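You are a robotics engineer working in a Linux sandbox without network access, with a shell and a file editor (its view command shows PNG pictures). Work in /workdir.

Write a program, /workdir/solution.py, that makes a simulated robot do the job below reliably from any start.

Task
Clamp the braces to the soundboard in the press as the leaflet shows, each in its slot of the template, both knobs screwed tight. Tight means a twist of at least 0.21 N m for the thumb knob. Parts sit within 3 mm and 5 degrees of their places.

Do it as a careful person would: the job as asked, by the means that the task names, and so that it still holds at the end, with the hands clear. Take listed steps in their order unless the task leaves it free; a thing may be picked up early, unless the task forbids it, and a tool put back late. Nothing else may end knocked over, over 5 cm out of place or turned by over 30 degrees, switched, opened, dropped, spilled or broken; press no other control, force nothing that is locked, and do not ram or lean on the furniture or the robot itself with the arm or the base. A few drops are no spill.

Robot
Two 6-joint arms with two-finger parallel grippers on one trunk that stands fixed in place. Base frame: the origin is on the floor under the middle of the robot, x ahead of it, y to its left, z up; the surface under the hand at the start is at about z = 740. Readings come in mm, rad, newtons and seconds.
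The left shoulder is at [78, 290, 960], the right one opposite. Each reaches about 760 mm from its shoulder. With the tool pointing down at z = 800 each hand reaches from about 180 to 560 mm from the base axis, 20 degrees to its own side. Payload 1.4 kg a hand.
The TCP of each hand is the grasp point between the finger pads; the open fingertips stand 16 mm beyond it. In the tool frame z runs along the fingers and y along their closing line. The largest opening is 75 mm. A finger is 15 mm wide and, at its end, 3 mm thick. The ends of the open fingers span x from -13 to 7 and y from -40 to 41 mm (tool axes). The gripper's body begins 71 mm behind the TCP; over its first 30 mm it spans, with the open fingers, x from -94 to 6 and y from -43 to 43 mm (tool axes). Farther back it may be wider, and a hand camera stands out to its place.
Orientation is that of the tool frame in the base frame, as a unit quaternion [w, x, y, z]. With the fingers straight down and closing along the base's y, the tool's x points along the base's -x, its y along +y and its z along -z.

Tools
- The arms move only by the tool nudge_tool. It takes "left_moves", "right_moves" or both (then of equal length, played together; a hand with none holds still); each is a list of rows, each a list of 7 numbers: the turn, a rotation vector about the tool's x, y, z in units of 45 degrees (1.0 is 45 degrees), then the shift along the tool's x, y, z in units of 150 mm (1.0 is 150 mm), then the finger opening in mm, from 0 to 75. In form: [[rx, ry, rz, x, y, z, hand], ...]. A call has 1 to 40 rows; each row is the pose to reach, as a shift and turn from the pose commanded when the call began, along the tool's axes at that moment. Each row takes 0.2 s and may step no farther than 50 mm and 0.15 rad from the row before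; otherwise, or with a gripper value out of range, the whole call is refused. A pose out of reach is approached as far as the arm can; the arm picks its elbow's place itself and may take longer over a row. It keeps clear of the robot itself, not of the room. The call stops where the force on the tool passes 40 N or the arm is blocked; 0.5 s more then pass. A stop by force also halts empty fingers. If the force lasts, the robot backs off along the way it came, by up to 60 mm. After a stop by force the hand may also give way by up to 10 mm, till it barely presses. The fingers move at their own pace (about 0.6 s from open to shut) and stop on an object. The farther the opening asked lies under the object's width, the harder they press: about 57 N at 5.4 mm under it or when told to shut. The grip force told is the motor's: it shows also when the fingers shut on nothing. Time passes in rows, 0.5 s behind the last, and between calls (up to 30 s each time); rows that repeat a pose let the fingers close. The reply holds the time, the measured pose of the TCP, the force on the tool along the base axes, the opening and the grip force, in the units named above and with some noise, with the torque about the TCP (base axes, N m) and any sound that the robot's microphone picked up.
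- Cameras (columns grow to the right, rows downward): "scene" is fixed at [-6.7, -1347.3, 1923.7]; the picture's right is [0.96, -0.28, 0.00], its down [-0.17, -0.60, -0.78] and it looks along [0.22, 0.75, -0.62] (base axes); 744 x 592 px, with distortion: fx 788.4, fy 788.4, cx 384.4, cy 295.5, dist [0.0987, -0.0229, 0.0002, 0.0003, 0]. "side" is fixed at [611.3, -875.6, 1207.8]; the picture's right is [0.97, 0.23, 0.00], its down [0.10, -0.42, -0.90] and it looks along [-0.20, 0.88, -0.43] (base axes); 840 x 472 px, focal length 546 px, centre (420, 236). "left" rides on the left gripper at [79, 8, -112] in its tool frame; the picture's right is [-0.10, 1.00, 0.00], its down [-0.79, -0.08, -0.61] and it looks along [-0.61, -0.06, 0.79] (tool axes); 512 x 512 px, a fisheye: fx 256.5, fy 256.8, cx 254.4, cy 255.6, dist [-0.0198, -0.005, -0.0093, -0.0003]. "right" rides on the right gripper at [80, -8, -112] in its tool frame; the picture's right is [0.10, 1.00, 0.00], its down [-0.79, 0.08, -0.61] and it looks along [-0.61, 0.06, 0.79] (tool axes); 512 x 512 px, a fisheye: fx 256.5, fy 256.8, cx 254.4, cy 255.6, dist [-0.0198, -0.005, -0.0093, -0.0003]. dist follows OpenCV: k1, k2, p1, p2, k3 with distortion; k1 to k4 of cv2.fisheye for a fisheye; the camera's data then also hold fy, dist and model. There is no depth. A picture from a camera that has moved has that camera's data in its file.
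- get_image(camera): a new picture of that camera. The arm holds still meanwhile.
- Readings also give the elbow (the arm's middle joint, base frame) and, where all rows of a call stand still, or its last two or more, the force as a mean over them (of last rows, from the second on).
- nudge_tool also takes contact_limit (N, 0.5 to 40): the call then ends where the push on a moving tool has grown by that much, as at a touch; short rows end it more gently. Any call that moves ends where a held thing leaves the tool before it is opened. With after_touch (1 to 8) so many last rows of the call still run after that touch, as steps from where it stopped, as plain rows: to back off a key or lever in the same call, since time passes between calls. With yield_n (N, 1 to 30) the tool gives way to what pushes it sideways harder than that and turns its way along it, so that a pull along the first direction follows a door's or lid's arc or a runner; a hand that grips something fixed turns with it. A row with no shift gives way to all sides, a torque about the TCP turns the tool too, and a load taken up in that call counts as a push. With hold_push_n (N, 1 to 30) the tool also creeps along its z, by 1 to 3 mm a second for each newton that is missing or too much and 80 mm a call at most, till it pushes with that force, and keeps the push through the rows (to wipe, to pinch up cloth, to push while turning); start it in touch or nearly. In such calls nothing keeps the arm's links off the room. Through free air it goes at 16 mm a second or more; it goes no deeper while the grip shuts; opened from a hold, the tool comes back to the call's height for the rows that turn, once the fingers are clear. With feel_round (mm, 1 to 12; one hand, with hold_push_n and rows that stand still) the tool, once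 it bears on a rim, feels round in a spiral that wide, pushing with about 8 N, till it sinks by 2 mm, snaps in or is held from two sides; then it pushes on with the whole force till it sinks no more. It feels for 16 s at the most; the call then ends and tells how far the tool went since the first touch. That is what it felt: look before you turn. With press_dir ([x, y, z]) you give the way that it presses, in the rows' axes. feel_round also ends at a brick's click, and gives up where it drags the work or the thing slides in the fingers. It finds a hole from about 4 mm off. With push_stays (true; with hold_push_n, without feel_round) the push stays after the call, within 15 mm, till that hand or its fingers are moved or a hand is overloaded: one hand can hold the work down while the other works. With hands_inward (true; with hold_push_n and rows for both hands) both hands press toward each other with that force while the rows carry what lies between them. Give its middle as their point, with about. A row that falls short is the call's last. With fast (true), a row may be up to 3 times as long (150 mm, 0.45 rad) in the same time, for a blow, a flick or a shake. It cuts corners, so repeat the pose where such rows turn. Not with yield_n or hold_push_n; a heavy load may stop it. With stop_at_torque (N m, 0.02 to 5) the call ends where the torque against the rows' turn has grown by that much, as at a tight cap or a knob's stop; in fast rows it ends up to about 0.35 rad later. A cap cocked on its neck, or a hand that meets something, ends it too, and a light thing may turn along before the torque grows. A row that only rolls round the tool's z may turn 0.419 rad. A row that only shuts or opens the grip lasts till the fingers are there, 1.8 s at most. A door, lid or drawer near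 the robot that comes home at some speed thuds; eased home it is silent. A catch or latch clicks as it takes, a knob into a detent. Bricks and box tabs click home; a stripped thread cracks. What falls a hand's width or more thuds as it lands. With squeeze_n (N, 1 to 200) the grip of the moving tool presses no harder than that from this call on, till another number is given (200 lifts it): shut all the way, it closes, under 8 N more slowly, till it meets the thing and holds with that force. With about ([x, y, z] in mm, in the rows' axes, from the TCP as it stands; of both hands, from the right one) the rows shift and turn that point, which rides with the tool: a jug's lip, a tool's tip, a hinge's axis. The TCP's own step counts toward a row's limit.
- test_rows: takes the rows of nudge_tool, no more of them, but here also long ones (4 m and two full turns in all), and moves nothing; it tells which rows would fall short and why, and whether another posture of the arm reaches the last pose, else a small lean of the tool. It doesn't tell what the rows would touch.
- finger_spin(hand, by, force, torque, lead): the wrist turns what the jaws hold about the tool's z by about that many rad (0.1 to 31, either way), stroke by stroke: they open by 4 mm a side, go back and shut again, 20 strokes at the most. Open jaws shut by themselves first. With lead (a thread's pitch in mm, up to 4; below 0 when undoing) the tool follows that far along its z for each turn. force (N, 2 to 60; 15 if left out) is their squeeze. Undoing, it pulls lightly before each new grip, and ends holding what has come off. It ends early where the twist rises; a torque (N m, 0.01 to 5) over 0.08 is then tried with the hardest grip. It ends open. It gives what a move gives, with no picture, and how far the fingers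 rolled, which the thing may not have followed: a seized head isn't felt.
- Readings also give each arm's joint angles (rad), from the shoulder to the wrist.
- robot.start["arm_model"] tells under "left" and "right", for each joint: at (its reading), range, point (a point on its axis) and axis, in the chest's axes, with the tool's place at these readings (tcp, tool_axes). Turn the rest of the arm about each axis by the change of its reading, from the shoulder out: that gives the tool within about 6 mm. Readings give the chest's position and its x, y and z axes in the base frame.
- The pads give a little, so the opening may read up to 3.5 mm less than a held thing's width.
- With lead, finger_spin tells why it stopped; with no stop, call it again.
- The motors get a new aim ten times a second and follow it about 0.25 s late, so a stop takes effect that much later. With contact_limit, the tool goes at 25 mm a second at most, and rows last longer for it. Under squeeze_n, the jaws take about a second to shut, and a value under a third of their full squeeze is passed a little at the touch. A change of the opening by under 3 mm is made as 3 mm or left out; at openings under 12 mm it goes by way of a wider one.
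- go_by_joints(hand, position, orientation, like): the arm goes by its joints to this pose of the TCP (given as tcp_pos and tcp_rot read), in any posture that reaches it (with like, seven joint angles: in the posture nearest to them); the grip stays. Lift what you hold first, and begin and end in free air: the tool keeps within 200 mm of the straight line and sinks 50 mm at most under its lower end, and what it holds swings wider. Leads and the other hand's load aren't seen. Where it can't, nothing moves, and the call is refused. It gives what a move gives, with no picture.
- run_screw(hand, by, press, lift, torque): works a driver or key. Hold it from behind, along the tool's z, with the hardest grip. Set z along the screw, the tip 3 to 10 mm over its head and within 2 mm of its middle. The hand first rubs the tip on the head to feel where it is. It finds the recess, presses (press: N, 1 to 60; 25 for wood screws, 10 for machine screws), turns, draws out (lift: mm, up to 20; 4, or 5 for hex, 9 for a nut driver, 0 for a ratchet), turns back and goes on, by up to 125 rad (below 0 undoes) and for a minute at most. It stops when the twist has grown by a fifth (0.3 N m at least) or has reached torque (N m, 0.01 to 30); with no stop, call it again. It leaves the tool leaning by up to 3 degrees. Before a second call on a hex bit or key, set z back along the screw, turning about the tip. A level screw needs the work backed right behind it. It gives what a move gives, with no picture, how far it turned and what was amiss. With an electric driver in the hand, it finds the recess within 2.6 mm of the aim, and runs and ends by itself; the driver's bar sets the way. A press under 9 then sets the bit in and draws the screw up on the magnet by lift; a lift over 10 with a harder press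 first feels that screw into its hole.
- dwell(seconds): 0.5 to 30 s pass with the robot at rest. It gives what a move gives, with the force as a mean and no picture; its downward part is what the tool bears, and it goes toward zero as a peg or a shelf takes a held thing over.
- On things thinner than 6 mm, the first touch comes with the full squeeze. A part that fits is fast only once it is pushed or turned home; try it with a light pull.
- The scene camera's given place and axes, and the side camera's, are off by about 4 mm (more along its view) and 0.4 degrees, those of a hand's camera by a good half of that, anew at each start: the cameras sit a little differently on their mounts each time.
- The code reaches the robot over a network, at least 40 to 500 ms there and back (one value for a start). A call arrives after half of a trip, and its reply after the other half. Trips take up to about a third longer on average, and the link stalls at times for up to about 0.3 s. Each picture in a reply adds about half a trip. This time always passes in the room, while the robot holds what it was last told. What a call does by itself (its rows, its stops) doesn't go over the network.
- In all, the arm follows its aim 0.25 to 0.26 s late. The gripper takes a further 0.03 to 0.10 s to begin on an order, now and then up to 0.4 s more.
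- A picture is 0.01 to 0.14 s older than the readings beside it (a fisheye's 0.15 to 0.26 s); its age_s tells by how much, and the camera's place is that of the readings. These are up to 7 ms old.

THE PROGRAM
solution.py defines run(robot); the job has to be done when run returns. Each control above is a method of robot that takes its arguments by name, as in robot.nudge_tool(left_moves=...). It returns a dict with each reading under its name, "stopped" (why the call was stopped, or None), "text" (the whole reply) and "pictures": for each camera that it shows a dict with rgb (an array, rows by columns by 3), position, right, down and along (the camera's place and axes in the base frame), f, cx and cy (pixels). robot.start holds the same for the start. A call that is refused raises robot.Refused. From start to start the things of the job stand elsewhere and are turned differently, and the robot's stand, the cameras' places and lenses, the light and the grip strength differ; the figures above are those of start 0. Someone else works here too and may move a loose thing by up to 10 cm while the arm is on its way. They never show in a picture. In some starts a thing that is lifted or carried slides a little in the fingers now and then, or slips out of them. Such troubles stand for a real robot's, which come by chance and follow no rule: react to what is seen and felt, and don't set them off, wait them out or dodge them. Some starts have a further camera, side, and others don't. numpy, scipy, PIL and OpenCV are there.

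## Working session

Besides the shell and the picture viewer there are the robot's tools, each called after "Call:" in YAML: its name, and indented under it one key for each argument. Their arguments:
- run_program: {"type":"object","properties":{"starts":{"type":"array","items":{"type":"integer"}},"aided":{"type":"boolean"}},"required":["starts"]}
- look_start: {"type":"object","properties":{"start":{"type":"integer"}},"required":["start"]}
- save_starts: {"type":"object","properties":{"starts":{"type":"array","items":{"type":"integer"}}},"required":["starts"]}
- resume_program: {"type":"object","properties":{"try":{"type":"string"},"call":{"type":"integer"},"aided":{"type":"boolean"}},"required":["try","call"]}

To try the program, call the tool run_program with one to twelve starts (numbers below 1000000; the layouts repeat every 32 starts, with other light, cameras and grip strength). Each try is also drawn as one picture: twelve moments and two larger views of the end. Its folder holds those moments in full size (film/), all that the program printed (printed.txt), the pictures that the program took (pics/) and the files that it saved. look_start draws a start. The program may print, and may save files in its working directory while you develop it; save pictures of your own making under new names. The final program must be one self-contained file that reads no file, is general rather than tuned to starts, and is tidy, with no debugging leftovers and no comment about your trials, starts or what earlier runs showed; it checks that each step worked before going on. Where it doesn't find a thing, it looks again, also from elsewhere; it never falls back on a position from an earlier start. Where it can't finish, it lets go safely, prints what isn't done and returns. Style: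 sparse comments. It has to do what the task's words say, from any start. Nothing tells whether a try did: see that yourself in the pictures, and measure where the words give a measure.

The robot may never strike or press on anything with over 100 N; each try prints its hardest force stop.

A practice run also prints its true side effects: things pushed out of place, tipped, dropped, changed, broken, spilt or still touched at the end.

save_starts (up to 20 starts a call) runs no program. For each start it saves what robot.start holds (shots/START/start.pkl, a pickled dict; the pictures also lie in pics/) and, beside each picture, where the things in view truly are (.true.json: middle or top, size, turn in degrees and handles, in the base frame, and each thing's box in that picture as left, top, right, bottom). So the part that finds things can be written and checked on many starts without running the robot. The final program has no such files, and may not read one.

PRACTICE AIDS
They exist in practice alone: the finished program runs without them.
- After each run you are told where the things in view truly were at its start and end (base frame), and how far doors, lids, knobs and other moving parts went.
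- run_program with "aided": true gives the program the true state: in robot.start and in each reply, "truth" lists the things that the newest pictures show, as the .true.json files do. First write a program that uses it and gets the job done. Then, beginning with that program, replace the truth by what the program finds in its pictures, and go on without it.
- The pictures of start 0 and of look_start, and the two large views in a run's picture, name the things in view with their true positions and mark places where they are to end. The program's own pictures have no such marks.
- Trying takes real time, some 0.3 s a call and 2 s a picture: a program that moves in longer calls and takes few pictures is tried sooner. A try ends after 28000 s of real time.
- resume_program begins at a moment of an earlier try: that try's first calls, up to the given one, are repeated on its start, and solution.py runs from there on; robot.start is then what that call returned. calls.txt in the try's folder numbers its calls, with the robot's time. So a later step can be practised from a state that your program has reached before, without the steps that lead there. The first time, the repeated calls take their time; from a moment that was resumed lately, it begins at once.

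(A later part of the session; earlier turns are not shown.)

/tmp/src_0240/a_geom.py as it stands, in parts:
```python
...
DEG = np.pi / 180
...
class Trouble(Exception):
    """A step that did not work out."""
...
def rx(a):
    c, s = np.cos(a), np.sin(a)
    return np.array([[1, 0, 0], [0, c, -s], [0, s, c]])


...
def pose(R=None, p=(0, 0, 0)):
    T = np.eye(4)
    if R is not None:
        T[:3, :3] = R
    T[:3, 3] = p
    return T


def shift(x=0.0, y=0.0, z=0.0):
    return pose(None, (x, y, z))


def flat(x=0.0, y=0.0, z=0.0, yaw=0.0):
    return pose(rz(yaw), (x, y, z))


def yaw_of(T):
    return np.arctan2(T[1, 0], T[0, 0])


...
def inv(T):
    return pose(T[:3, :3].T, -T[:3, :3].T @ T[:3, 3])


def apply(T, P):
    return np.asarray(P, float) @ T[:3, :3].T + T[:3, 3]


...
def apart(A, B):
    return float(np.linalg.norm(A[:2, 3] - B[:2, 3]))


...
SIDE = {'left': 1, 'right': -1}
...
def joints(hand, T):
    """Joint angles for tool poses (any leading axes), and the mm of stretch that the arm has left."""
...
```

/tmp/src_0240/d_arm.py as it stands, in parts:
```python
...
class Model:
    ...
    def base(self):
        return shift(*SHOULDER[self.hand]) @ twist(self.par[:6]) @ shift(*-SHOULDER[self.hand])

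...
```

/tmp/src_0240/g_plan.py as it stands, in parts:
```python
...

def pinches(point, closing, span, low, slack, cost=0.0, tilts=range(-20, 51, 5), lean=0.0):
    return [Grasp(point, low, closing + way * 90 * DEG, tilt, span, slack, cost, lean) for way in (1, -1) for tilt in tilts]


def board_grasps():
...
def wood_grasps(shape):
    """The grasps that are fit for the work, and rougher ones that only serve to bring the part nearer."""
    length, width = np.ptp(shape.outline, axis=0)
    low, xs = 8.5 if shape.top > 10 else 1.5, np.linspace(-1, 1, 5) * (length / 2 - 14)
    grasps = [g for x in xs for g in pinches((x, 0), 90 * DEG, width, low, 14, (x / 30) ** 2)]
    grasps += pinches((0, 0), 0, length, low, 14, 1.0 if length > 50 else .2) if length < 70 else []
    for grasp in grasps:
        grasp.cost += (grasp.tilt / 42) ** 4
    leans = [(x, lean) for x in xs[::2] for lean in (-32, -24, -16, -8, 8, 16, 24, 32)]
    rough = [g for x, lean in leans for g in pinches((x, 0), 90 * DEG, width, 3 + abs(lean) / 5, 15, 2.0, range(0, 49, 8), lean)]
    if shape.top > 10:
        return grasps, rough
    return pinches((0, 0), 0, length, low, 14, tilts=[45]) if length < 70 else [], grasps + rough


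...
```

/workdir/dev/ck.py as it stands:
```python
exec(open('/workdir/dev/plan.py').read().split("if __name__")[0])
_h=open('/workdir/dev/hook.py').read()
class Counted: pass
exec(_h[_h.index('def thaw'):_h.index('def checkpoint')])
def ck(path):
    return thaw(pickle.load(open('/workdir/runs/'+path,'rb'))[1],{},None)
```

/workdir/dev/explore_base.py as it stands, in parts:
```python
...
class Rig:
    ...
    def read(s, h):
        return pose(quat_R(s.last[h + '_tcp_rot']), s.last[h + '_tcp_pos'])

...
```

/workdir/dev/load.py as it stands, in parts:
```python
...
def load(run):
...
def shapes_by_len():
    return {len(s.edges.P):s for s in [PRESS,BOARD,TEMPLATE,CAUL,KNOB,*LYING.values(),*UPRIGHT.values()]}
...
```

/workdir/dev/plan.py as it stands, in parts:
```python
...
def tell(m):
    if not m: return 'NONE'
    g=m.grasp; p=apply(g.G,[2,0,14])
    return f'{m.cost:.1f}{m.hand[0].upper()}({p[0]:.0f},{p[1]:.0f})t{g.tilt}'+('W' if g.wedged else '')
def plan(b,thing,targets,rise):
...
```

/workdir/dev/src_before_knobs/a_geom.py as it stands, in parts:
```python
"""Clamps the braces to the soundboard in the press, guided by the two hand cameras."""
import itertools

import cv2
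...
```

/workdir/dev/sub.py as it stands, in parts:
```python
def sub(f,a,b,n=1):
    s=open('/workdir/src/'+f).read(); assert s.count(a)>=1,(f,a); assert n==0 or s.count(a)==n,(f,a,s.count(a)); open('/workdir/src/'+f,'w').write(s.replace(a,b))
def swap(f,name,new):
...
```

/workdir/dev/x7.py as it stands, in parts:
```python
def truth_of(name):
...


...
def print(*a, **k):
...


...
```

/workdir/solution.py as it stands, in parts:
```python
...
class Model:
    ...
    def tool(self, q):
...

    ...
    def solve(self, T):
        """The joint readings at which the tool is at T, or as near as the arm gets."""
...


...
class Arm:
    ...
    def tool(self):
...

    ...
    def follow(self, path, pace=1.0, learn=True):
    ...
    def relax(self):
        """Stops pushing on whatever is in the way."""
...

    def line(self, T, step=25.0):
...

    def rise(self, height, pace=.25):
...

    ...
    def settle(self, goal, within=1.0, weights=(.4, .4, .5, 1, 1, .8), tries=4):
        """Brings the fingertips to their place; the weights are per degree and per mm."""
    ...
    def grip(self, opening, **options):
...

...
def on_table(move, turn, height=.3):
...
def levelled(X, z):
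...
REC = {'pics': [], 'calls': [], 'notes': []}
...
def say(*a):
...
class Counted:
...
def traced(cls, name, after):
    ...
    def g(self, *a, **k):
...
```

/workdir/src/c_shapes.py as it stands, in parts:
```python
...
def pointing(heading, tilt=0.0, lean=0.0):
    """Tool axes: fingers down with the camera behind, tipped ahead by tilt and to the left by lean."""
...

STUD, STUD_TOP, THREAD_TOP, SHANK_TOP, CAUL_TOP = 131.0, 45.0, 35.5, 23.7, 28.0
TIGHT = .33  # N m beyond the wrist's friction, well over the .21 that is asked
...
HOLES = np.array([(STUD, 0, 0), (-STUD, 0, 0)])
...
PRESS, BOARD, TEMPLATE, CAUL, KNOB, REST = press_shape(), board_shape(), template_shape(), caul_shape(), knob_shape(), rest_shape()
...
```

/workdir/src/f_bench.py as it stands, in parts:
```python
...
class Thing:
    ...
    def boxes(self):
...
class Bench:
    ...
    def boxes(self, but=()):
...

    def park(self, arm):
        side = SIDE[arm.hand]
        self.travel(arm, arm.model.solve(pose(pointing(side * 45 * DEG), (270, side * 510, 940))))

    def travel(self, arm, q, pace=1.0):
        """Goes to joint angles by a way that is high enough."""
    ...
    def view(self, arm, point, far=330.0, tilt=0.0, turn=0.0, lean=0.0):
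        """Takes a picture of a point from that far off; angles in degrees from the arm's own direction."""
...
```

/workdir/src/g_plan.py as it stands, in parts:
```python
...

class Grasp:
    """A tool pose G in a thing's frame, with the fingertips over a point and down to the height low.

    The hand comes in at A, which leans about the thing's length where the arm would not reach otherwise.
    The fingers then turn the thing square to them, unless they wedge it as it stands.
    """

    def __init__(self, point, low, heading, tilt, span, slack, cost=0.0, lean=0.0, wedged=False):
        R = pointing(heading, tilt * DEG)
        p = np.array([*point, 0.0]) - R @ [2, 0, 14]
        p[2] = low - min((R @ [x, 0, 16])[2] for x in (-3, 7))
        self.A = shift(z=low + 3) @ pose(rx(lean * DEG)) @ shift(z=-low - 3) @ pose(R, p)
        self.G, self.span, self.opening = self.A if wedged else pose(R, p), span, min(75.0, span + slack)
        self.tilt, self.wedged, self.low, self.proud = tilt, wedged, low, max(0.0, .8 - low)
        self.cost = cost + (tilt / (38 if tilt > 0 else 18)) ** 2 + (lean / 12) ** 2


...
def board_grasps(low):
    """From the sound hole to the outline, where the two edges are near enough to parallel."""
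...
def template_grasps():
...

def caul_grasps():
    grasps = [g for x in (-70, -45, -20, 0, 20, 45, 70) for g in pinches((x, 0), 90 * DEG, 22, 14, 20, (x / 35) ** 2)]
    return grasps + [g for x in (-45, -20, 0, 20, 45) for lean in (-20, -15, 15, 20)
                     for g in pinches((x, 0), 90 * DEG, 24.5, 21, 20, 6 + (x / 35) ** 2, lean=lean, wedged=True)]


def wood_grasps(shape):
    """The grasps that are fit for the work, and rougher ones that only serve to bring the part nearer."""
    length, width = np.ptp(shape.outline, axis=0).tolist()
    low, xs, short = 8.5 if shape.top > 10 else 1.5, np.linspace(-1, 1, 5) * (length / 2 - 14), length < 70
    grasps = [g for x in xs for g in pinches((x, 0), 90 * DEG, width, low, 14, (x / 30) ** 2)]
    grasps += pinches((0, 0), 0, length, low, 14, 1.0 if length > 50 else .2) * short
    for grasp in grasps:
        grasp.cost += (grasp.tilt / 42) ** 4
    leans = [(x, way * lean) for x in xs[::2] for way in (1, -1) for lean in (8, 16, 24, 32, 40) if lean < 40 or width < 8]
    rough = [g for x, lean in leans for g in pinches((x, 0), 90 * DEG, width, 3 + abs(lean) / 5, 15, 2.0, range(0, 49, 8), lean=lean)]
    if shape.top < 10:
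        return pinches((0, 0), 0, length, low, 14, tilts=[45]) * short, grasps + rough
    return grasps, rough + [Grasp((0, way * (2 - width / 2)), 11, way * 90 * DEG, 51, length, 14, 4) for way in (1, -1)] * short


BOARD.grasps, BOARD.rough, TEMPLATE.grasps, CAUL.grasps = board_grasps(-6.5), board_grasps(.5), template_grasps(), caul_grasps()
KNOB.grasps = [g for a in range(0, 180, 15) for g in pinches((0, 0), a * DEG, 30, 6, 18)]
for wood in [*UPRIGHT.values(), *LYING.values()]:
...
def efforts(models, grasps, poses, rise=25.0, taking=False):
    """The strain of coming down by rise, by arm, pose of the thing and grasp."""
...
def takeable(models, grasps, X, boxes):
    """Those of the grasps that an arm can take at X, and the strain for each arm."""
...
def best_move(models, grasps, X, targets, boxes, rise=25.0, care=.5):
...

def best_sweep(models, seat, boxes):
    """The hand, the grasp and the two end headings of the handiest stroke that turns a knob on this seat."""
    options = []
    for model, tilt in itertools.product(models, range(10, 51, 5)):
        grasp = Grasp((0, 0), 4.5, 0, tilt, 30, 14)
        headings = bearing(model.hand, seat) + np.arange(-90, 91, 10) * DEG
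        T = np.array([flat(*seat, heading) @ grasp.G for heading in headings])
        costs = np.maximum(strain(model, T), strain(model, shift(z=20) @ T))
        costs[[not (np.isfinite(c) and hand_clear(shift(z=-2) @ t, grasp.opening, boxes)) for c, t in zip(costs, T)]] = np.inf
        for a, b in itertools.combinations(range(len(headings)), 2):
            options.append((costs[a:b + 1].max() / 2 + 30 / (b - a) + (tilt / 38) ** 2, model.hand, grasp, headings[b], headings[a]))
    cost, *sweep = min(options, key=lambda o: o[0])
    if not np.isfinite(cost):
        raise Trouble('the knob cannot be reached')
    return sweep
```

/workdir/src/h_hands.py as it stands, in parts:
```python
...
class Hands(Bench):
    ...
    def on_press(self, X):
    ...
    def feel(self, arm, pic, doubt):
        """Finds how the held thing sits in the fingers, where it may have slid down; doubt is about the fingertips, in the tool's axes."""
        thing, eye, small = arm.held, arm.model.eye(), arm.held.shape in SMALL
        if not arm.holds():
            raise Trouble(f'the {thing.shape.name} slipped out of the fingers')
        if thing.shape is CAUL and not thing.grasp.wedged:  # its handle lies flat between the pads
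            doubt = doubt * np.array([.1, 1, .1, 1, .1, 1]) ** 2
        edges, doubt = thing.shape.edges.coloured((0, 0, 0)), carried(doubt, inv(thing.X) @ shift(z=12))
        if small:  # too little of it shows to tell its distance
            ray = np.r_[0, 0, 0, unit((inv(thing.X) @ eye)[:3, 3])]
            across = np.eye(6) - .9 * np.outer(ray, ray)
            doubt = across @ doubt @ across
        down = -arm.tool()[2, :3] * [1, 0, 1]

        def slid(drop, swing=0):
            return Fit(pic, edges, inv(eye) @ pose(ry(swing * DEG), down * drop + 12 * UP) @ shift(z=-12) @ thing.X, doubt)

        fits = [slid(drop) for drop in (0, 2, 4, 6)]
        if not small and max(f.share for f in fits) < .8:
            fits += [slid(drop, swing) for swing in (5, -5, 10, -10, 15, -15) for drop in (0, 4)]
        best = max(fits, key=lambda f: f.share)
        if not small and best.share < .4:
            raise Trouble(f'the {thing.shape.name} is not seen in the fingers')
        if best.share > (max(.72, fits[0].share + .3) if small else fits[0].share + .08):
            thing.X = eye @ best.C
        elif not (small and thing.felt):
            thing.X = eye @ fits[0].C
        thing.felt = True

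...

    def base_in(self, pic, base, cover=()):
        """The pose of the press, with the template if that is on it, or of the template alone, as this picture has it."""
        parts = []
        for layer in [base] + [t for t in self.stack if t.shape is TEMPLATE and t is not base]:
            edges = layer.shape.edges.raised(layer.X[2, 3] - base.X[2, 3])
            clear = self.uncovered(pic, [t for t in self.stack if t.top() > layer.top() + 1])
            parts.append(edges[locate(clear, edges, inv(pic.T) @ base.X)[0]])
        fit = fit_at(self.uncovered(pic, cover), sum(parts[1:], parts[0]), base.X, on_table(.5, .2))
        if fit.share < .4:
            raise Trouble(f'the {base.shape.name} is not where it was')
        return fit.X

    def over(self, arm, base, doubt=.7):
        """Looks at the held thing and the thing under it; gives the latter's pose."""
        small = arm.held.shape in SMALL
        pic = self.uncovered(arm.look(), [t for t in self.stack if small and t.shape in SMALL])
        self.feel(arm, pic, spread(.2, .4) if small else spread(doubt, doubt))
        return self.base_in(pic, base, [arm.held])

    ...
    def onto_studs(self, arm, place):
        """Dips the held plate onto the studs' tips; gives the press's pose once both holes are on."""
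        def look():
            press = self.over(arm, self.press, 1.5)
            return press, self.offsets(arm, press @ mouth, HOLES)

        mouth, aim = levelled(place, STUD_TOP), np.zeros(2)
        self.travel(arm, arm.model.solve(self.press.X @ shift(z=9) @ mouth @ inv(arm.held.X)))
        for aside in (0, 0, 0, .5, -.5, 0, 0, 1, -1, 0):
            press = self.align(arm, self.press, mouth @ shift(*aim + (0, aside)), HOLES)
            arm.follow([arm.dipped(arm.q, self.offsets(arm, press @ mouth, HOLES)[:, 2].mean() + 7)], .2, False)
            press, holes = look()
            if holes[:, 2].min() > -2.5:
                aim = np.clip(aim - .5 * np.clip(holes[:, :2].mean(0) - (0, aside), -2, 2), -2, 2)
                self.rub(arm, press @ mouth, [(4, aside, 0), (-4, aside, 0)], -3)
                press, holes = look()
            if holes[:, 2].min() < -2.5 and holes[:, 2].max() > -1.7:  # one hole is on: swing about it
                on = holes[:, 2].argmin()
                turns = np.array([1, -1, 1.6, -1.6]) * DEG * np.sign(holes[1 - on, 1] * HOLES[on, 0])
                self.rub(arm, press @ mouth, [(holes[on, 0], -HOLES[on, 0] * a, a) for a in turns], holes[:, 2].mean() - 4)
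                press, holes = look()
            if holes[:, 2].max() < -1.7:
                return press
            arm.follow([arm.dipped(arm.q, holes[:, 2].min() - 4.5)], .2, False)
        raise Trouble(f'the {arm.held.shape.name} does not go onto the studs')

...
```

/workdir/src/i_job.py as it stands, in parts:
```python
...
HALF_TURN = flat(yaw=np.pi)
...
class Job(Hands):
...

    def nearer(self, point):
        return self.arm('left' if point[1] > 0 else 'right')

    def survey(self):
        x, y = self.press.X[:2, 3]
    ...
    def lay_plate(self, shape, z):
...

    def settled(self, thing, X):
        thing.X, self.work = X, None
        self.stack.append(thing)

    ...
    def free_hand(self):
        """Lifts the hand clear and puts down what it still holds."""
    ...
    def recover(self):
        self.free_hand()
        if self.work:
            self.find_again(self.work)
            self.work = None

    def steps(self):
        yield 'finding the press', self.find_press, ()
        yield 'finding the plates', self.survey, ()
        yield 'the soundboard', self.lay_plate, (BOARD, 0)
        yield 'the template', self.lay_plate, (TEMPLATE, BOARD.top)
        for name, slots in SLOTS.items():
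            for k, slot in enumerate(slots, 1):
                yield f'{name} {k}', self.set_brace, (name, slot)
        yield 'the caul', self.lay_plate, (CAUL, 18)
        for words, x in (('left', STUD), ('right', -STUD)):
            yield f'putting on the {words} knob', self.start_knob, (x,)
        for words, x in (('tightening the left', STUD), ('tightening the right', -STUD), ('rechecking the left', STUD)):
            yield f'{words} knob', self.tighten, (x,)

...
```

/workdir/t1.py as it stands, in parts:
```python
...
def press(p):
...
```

View /workdir/runs/035_start75/film.png

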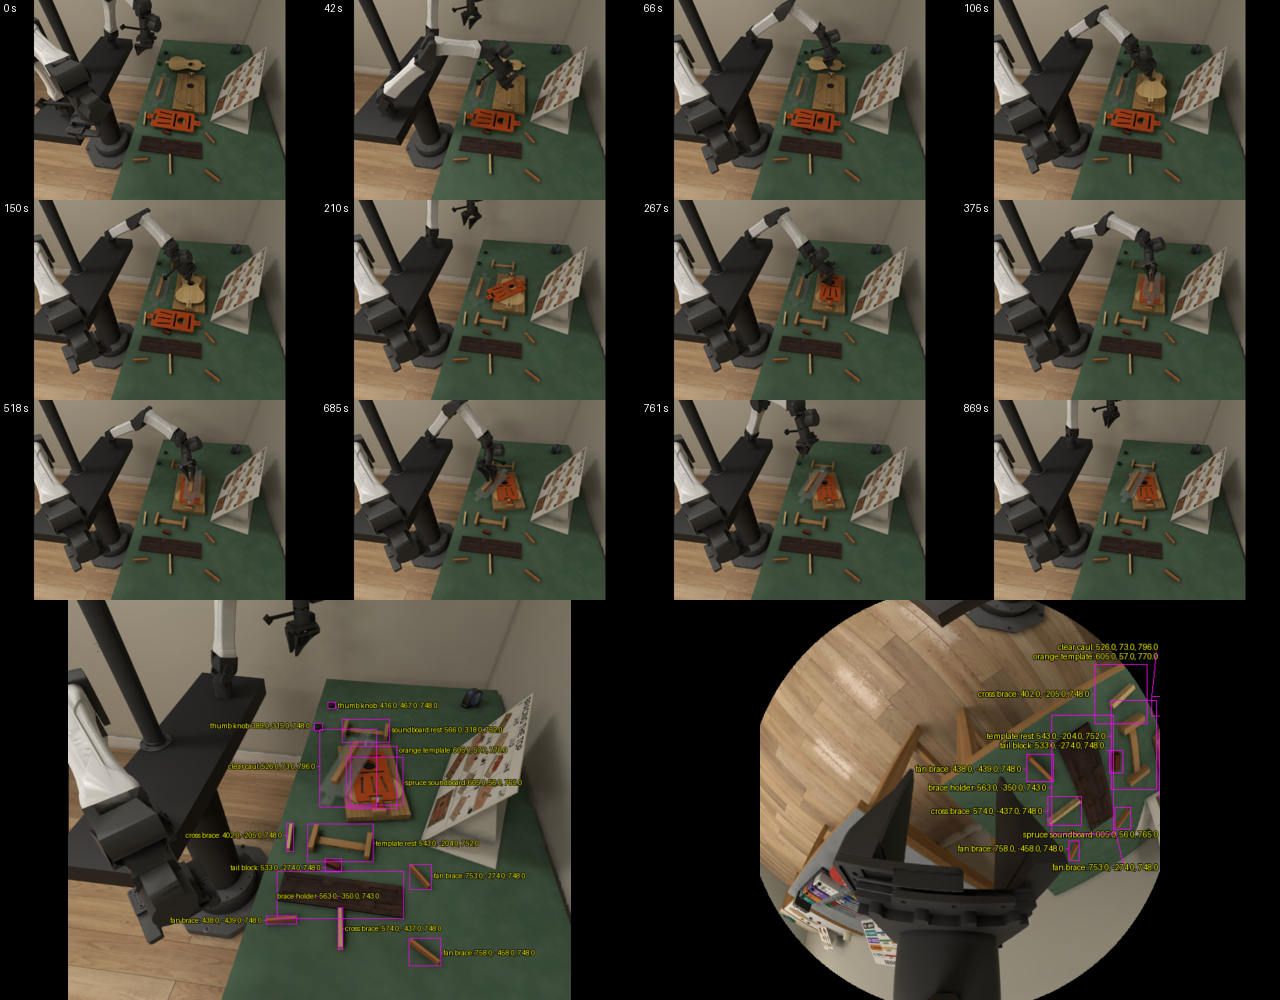

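```bash
cd /workdir && cat > /tmp/e.py <<'E'
exec(open('dev/sub.py').read())
swap('g_plan.py','Grasp','''
class Grasp:
    """A tool pose G in a thing's frame, with the fingertips over a point and down to the height low.

    The hand comes in at A, which leans about the thing's length where the arm would not reach otherwise.
    """

    def __init__(self, point, low, heading, tilt, span, slack, cost=0.0, lean=0.0):
        R = pointing(heading, tilt * DEG)
        p = np.array([*point, 0.0]) - R @ [2, 0, 14]
        p[2] = low - min((R @ [x, 0, 16])[2] for x in (-3, 7))
        self.G, self.span, self.opening, self.tilt = pose(R, p), span, min(75.0, span + slack), tilt
        self.A = shift(z=low + 3) @ pose(rx(lean * DEG)) @ shift(z=-low - 3) @ self.G
        self.low, self.proud = low, max(0.0, .8 - low)
        self.cost = cost + (tilt / (38 if tilt > 0 else 18)) ** 2 + (lean / 12) ** 2
''')
swap('g_plan.py','pinches','''
def pinches(point, closing, span, low, slack, cost=0.0, tilts=range(-20, 51, 5), lean=0.0):
    return [Grasp(point, low, closing + way * 90 * DEG, tilt, span, slack, cost, lean) for way in (1, -1) for tilt in tilts]
''')
sub('g_plan.py','range(0, 49, 8), lean=lean)]','range(0, 49, 8), lean)]')
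swap('g_plan.py','caul_grasps','')
sub('g_plan.py','''BOARD.grasps, BOARD.rough, TEMPLATE.grasps, CAUL.grasps = board_grasps(-6.5), board_grasps(.5), template_grasps(), caul_grasps()
''','''BOARD.grasps, BOARD.rough, TEMPLATE.grasps = board_grasps(-6.5), board_grasps(.5), template_grasps()
CAUL.grasps = [g for x in (-70, -45, -20, 0, 20, 45, 70) for g in pinches((x, 0), 90 * DEG, 22, 14, 20, (x / 35) ** 2)]
''')
sub('h_hands.py',' and not thing.grasp.wedged:',':')
E
python3 /tmp/e.py; sed -i "s/+('W' if g.wedged else '')//" dev/plan.py; cat > /tmp/s3.py <<'E'
exec(open('/workdir/dev/ck.py').read())
for f in sorted(glob.glob('runs/03[1345]_start*/ck_2.pkl')):
    b=ck(f[5:])
    if b.press.X[0,3]<570: continue
    t=b.plates[CAUL]; row=[]
    for d,a in ((0,0),(15,8),(27,16)):
        P=shift(-d)@b.press.X@flat(yaw=a*DEG)
        T=[P@shift(z=18),P@shift(z=18)@HALF_TURN]
        m=best_move(b.models,CAUL.grasps,t.X,T,b.boxes([t,b.press]),35,1.0)
        row.append(tell(m)+(f' sp{joints(m.hand,inv(b.arms[m.hand].model.base())@shift(z=35)@m.to@m.grasp.G)[1]:.0f}' if m else ''))
    print(f[5:17],b.press.X[:2,3].round(),' | '.join(row))
E
python3 /tmp/s3.py
```

```text
031_start11/ [634.  32.] NONE | NONE | 2.9L(20,0)t50 sp33
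031_start13/ [583. -13.] NONE | 2.8L(0,0)t50 sp28 | 2.0L(0,0)t45 sp43
031_start4/c [590.  37.] NONE | 2.5L(0,0)t50 sp36 | 1.7L(0,0)t40 sp40
033_start33/ [582.  -2.] 6.6L(20,0)t50 sp8 | 2.4L(0,0)t50 sp40 | 1.7L(0,0)t40 sp40
033_start36/ [589.  37.] NONE | 2.5L(0,0)t50 sp36 | 1.7L(0,0)t40 sp41
033_start45/ [584. -17.] 9.0R(0,0)t50 sp4 | 2.9L(20,0)t50 sp34 | 2.0L(0,0)t45 sp41
033_start49/ [583. -25.] 4.8R(0,0)t50 sp12 | 3.1L(-20,0)t50 sp29 | 2.1L(0,0)t45 sp36
033_start50/ [592.  38.] NONE | 2.5L(0,0)t50 sp34 | 1.8L(0,0)t40 sp38
034_start43/ [634.  33.] NONE | NONE | 2.9L(20,0)t50 sp33
034_start75/ [635.  32.] NONE | NONE | 2.9L(20,0)t50 sp32
```

```bash
cd /workdir && cat > /tmp/s3.py <<'E'
exec(open('/workdir/dev/load.py').read())
S=shapes_by_len(); D={}
for f in sorted(glob.glob('runs/03[134]_start*/rec.pkl')):
    R=pickle.load(open(f,'rb'))
    for p in R['pics']:
        F=p['fits']
        if len(F)>=4 and F[0]['E'] in S and all(x['E']==F[0]['E'] for x in F[:4]) and p['width']<70 and np.linalg.norm(F[0]['C'][:3,3])<260:
            D.setdefault(S[F[0]['E']].name,{}).setdefault(f[5:16],[]).append(max(x['share'] for x in F if x['E']==F[0]['E']))
for k in ('soundboard','template','caul'):
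    print(k,' '.join(f"{r[1:3]}/{r[9:].strip('/')}:{min(v):.2f}/{np.median(v):.2f}" for r,v in D[k].items() if min(v)<.8 or k=='caul'))
E
python3 /tmp/s3.py
```

```text
soundboard 33/57:0.78/0.97 34/43:0.64/0.95 34/75:0.72/0.95
template 33/36:0.77/0.81 33/40:0.27/0.32 33/49:0.29/0.64
caul 34/72:0.71/0.74
```

```bash
cd /workdir && cat > /tmp/e.py <<'E'
exec(open('dev/sub.py').read())
sub('h_hands.py','if not small and best.share < .4:','if not small and best.share < .5:')
sub('h_hands.py','''            if holes[:, 2].max() < -1.7:
                return press''','''            if holes[:, 2].max() < -1.7 and np.abs(holes[:, :2]).max() < 5:
                return press''')
sub('h_hands.py','''    def base_in(self, pic, base, cover=()):''','''    def base_in(self, pic, base, cover=(), doubt=.5):''')
sub('h_hands.py','''base.X, on_table(.5, .2))
        if fit.share < .4:''','''base.X, on_table(doubt, .4 * doubt))
        if fit.share < .4:''')
sub('h_hands.py','''    def over(self, arm, base, doubt=.7):''','''    def move_press(self, X):
        move = X @ inv(self.press.X)
        for thing in [self.press, *self.stack]:
            thing.X = move @ thing.X

    def track_press(self, arm, cover=()):
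        """Finds the press anew, with all that is on it, in case it has slid."""
        pic = self.view(arm, self.press.X[:3, 3], 330, 10)
        self.move_press(levelled(self.base_in(pic, self.press, cover, 9), self.press.X[2, 3]))

    def draw_press(self, distance):
        """Draws one end of the press towards the robot by its stud."""
        arm = self.nearer(self.press.X[:3, 3])
        stud = max(HOLES, key=lambda hole: SIDE[arm.hand] * apply(self.press.X, hole)[1])
        grasps, strains = takeable([arm.model], pinches(stud[:2], 0, 8, 22, 14), self.press.X, self.boxes())
        if not grasps:
            raise Trouble('the press cannot be reached')
        grasp = grasps[np.argmin(strains.ravel() + [g.cost for g in grasps])]
        arm.opening = grasp.opening
        self.travel(arm, arm.model.solve(shift(z=35) @ self.press.X @ grasp.G))
        start = self.base_in(arm.look(), self.press) @ grasp.G
        arm.follow(arm.line(start), .25)
        arm.settle(start, 1.5, tries=2)
        arm.grip(0, squeeze_n=30)
        for lag in (0, 10, 20, 30):
            if start[0, 3] - arm.tool()[0, 3] < distance - 4:
                arm.follow(arm.line(shift(-distance - lag) @ start), .2, False)
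        arm.relax()
        arm.grip(grasp.opening)
        self.move_press(drawn(self.press.X, arm.hand, start[0, 3] - arm.tool()[0, 3]))
        arm.rise(35)
        self.track_press(arm)

    def over(self, arm, base, doubt=.7):''')
sub('g_plan.py','''def best_sweep(''','''def drawn(press, hand, distance):
    """Where the press stands once the stud on this hand's side has come that much nearer."""
    pivot = min(apply(press, HOLES), key=lambda stud: SIDE[hand] * stud[1])
    return flat(*pivot, SIDE[hand] * distance / (2 * STUD)) @ shift(*-pivot) @ press


def best_sweep(''')
swap('i_job.py','nearer','')
sub('f_bench.py','''    def park(self, arm):''','''    def nearer(self, point):
        return self.arm('left' if point[1] > 0 else 'right')

    def park(self, arm):''')
sub('i_job.py','''    def settled(self, thing, X):''','''    def lay_caul(self):
        """Lays the caul; where that would stretch the arms too far, the press is drawn a little nearer first."""
        def handy(press):
            strains = efforts(self.models, CAUL.grasps, [press @ shift(z=CAUL_LEVEL)], 35)
            return (strains + [g.cost for g in CAUL.grasps]).min() < 3.3

        while not handy(self.press.X) and apart(self.press.X, self.press.origin) < 30 and not self.on_press(self.plates[CAUL].X):
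            hand = self.nearer(self.press.X[:3, 3]).hand
            self.draw_press(next((d for d in range(20, 60, 5) if handy(drawn(self.press.X, hand, d - 8))), 60))
        self.lay_plate(CAUL, CAUL_LEVEL)

    def settled(self, thing, X):''')
sub('i_job.py',"yield 'the caul', self.lay_plate, (CAUL, 18)","yield 'the caul', self.lay_caul, ()")
sub('c_shapes.py','STUD, STUD_TOP, THREAD_TOP, SHANK_TOP, CAUL_TOP = 131.0, 45.0, 35.5, 23.7, 28.0','STUD, STUD_TOP, THREAD_TOP, SHANK_TOP, CAUL_LEVEL, CAUL_TOP = 131.0, 45.0, 35.5, 23.7, 18.0, 28.0')
sub('i_job.py','''        self.free_hand()
        if self.work:
''','''        self.free_hand()
        if self.stack:
            with contextlib.suppress(Trouble):
                self.track_press(self.arms[self.busy])
        if self.work:
''')
sub('a_geom.py','import itertools\n','import contextlib\nimport itertools\n')
sub('h_hands.py','def track_press(self, arm, cover=()):','def track_press(self, arm):')
sub('h_hands.py','self.base_in(pic, self.press, cover, 9)','self.base_in(pic, self.press, doubt=9)')
E
python3 /tmp/e.py; cat >> dev/x7.py <<'E'
traced(Hands, 'track_press', lambda self, r, n, arm: say('press', self.press.X[:2, 3], round(yaw_of(self.press.X) / DEG, 1), [round(f['share'], 2) for f in REC['pics'][-1]['fits']], truth_of('orange')))
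traced(Hands, 'draw_press', lambda self, r, n, d: say('drew', d, n))
E
./mk.sh x7 035_start75/ck_10.pkl; echo "SKIP = range(4, 10)" >> solution.py
```

```text
resume at call 154
2136 solution.py
```

Call:
resume_program:
  try: "035_start75"
  call: 154
  aided: true

```text
start 75: the program ran to its end; ended at 1214 s after 478 calls; force stops 0; side effects: none; picture: runs/036_start75/film.png
truly, at the start (base frame, mm): spruce soundboard middle [581.0, 317.0, 765.0], turned 179.0 degrees; orange template middle [558.0, -205.0, 767.0], turned 178.0 degrees; cross brace middle [402.0, -205.0, 748.0], turned -82.0 degrees; cross brace middle [574.0, -437.0, 748.0], turned 99.0 degrees; tail block middle [533.0, -274.0, 748.0], turned -18.0 degrees; fan brace middle [758.0, -458.0, 748.0], turned 149.0 degrees; fan brace middle [438.0, -439.0, 748.0], turned 13.0 degrees; fan brace middle [753.0, -274.0, 748.0], turned -50.0 degrees; clear caul middle [443.0, 46.0, 757.0], turned -92.0 degrees; thumb knob middle [389.0, 315.0, 748.0], turned -47.0 degrees; thumb knob middle [416.0, 467.0, 748.0], turned -170.0 degrees; soundboard rest middle [566.0, 318.0, 752.0], turned -91.0 degrees; press base middle [635.0, 40.0, 774.0], turned -90.0 degrees; brace holder middle [563.0, -350.0, 743.0], turned -89.0 degrees
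truly, at the end (base frame, mm): spruce soundboard middle [602.0, 45.0, 765.0], turned -79.0 degrees; orange template middle [602.0, 46.0, 770.0], turned -79.0 degrees; cross brace middle [402.0, -205.0, 748.0], turned -82.0 degrees; cross brace middle [574.0, -437.0, 748.0], turned 99.0 degrees; tail block middle [533.0, -274.0, 748.0], turned -18.0 degrees; fan brace middle [758.0, -458.0, 748.0], turned 149.0 degrees; fan brace middle [438.0, -439.0, 748.0], turned 13.0 degrees; fan brace middle [753.0, -274.0, 748.0], turned -50.0 degrees; clear caul middle [602.0, 45.0, 799.0], turned -79.0 degrees; thumb knob middle [577.0, 174.0, 801.0], turned -101.0 degrees; thumb knob middle [627.0, -83.0, 801.0], turned 80.0 degrees; brace holder middle [563.0, -350.0, 743.0], turned -89.0 degrees; soundboard rest middle [566.0, 318.0, 752.0], turned -91.0 degrees; template rest middle [543.0, -204.0, 752.0], turned -92.0 degrees
left: [] real 956
```

```bash
cd /workdir && grep -v "mend\|stroke" runs/036_start75/log.txt | sed 's/shares \[\([0-9.]*, [0-9.]*\).*, \([0-9.]*\)\]/s \1 .. \2/' | cut -c1-170 | head -60
```

```text
[304s c165 p1] press [605.16  41.47] 101.6 [0.91] [([605, 48, 770], -78, 0)]
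[304s c165 p1] drew 60 11
[318s c174 p3] took @438,70 lean 0 caul left tilt 50 [20.    0.   19.12] span 22 width 21.8 calls 9
[331s c184 p5]    keys [-0.51 -0.49  3.   -0.51 -0.33  3.45] s 0.7, 0.65 .. 0.92
[333s c186 p6]    keys [ 0.19  1.1   1.05  0.19  1.11 -0.34] s 0.65, 0.6 .. 0.88
[338s c187 p6]    rub True [0.2 1.1 0.4]: [ 2.4  0.1 -4. ]
[338s c188 p7]    keys [ 1.84 -0.42 -4.39  1.85  1.3  -3.24] s 0.65, 0.62 .. 0.87
[341s c190 p8]    keys [ 0.43  0.17 25.93  0.43  0.19 25.55] s 0.64, 0.59 .. 0.69
[348s c192 p9]    keys [-0.14 -0.32 19.49 -0.14  0.54 20.25] s 0.6, 0.58 .. 0.66
[356s c197 p10] proud caul 2.0 [0.83, 0.88, 0.81, 0.88, 0.73] [([605, 48, 799], -78, 0)]
[356s c197 p10] done the caul real 67
[358s c199 p11] scan [415.   0.] ['cros16@399,-213 0.82']
[361s c201 p12] scan [330 250] ['knob17@392,311 0.78', 'knob17@421,464 0.68']
[364s c203 p13] scan [392. 311.] ['knob17@392,311 0.85', 'knob17@420,464 0.74']
[378s c213 p15] took @391,310 lean 0 knob left tilt 30 [ 0.    0.   10.23] span 30 width 29.2 calls 10
[399s c231 p19]    keys [-1.3   0.4  15.66 -1.3   0.57 15.6 ] s 0.84, 0.13 .. 0.74
[405s c233 p19]    rub True [ 0.9 -0.6  6.5]: [ 0.3 -1.3  2.1]
[408s c234 p19]    rub True [ 0.3 -1.3  2.1]: [-0.4 -2.4  0.5]
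[408s c235 p20]    keys [ 0.49 -1.2   0.86  0.49 -1.08  0.81] s 0.84, 0.13 .. 0.75
[414s c240 p21] proud knob 0.7 [0.85, 1.0] [([578, 176, 808], -77, 0)]
[414s c240 p21] done putting on the left knob real 139
[418s c242 p22] scan [420. 464.] ['knob17@419,463 0.83']
[435s c251 p24] took @423,465 lean 0 knob left tilt 0 [0. 0. 8.] span 30 width 28.2 calls 9
[448s c258 p24] put [  0.   0.   0. 420. 104. 740.]
[470s c268 p26] took @413,99 lean 0 knob right tilt 40 [ 0.    0.   10.75] span 30 width 29.2 calls 9
[479s c275 p29]    keys [ 0.49  0.66 13.29  0.5   0.7  14.26] s 0.97, 0.36 .. 0.84
[485s c277 p29]    rub True [-0.3 -0.4  6.3]: [-0.6  0.3  3.6]
[489s c278 p29]    rub True [-0.6  0.3  3.6]: [-0.9  1.  -0.2]
[489s c279 p30]    keys [0.2  0.16 0.25 0.2  0.3  0.11] s 0.96, 0.25 .. 0.81
[495s c284 p31] proud knob 0.4 [0.8, 1.0] [([578, 176, 808], -77, 0), ([631, -80, 808], 104, 0)]
[495s c284 p31] done putting on the right knob real 212
[790s c415 p33] proud knob 0.6 [0.86, 0.75] [([577, 176, 801], -99, 0), ([631, -80, 808], 104, 0)]
[790s c415 p33] done tightening the left knob real 522
[1179s c614 p36] proud knob -0.7 [0.56, 0.65] [([577, 174, 801], -100, 0), ([627, -83, 801], 80, 0)]
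[1179s c614 p36] done tightening the right knob real 936
[1206s c628 p38] proud knob 0.6 [0.81, 0.76] [([577, 174, 801], -101, 0), ([627, -83, 801], 80, 0)]
[1206s c628 p38] done rechecking the left knob real 952
[1214s c632 p38] ## left: [] real 956
```

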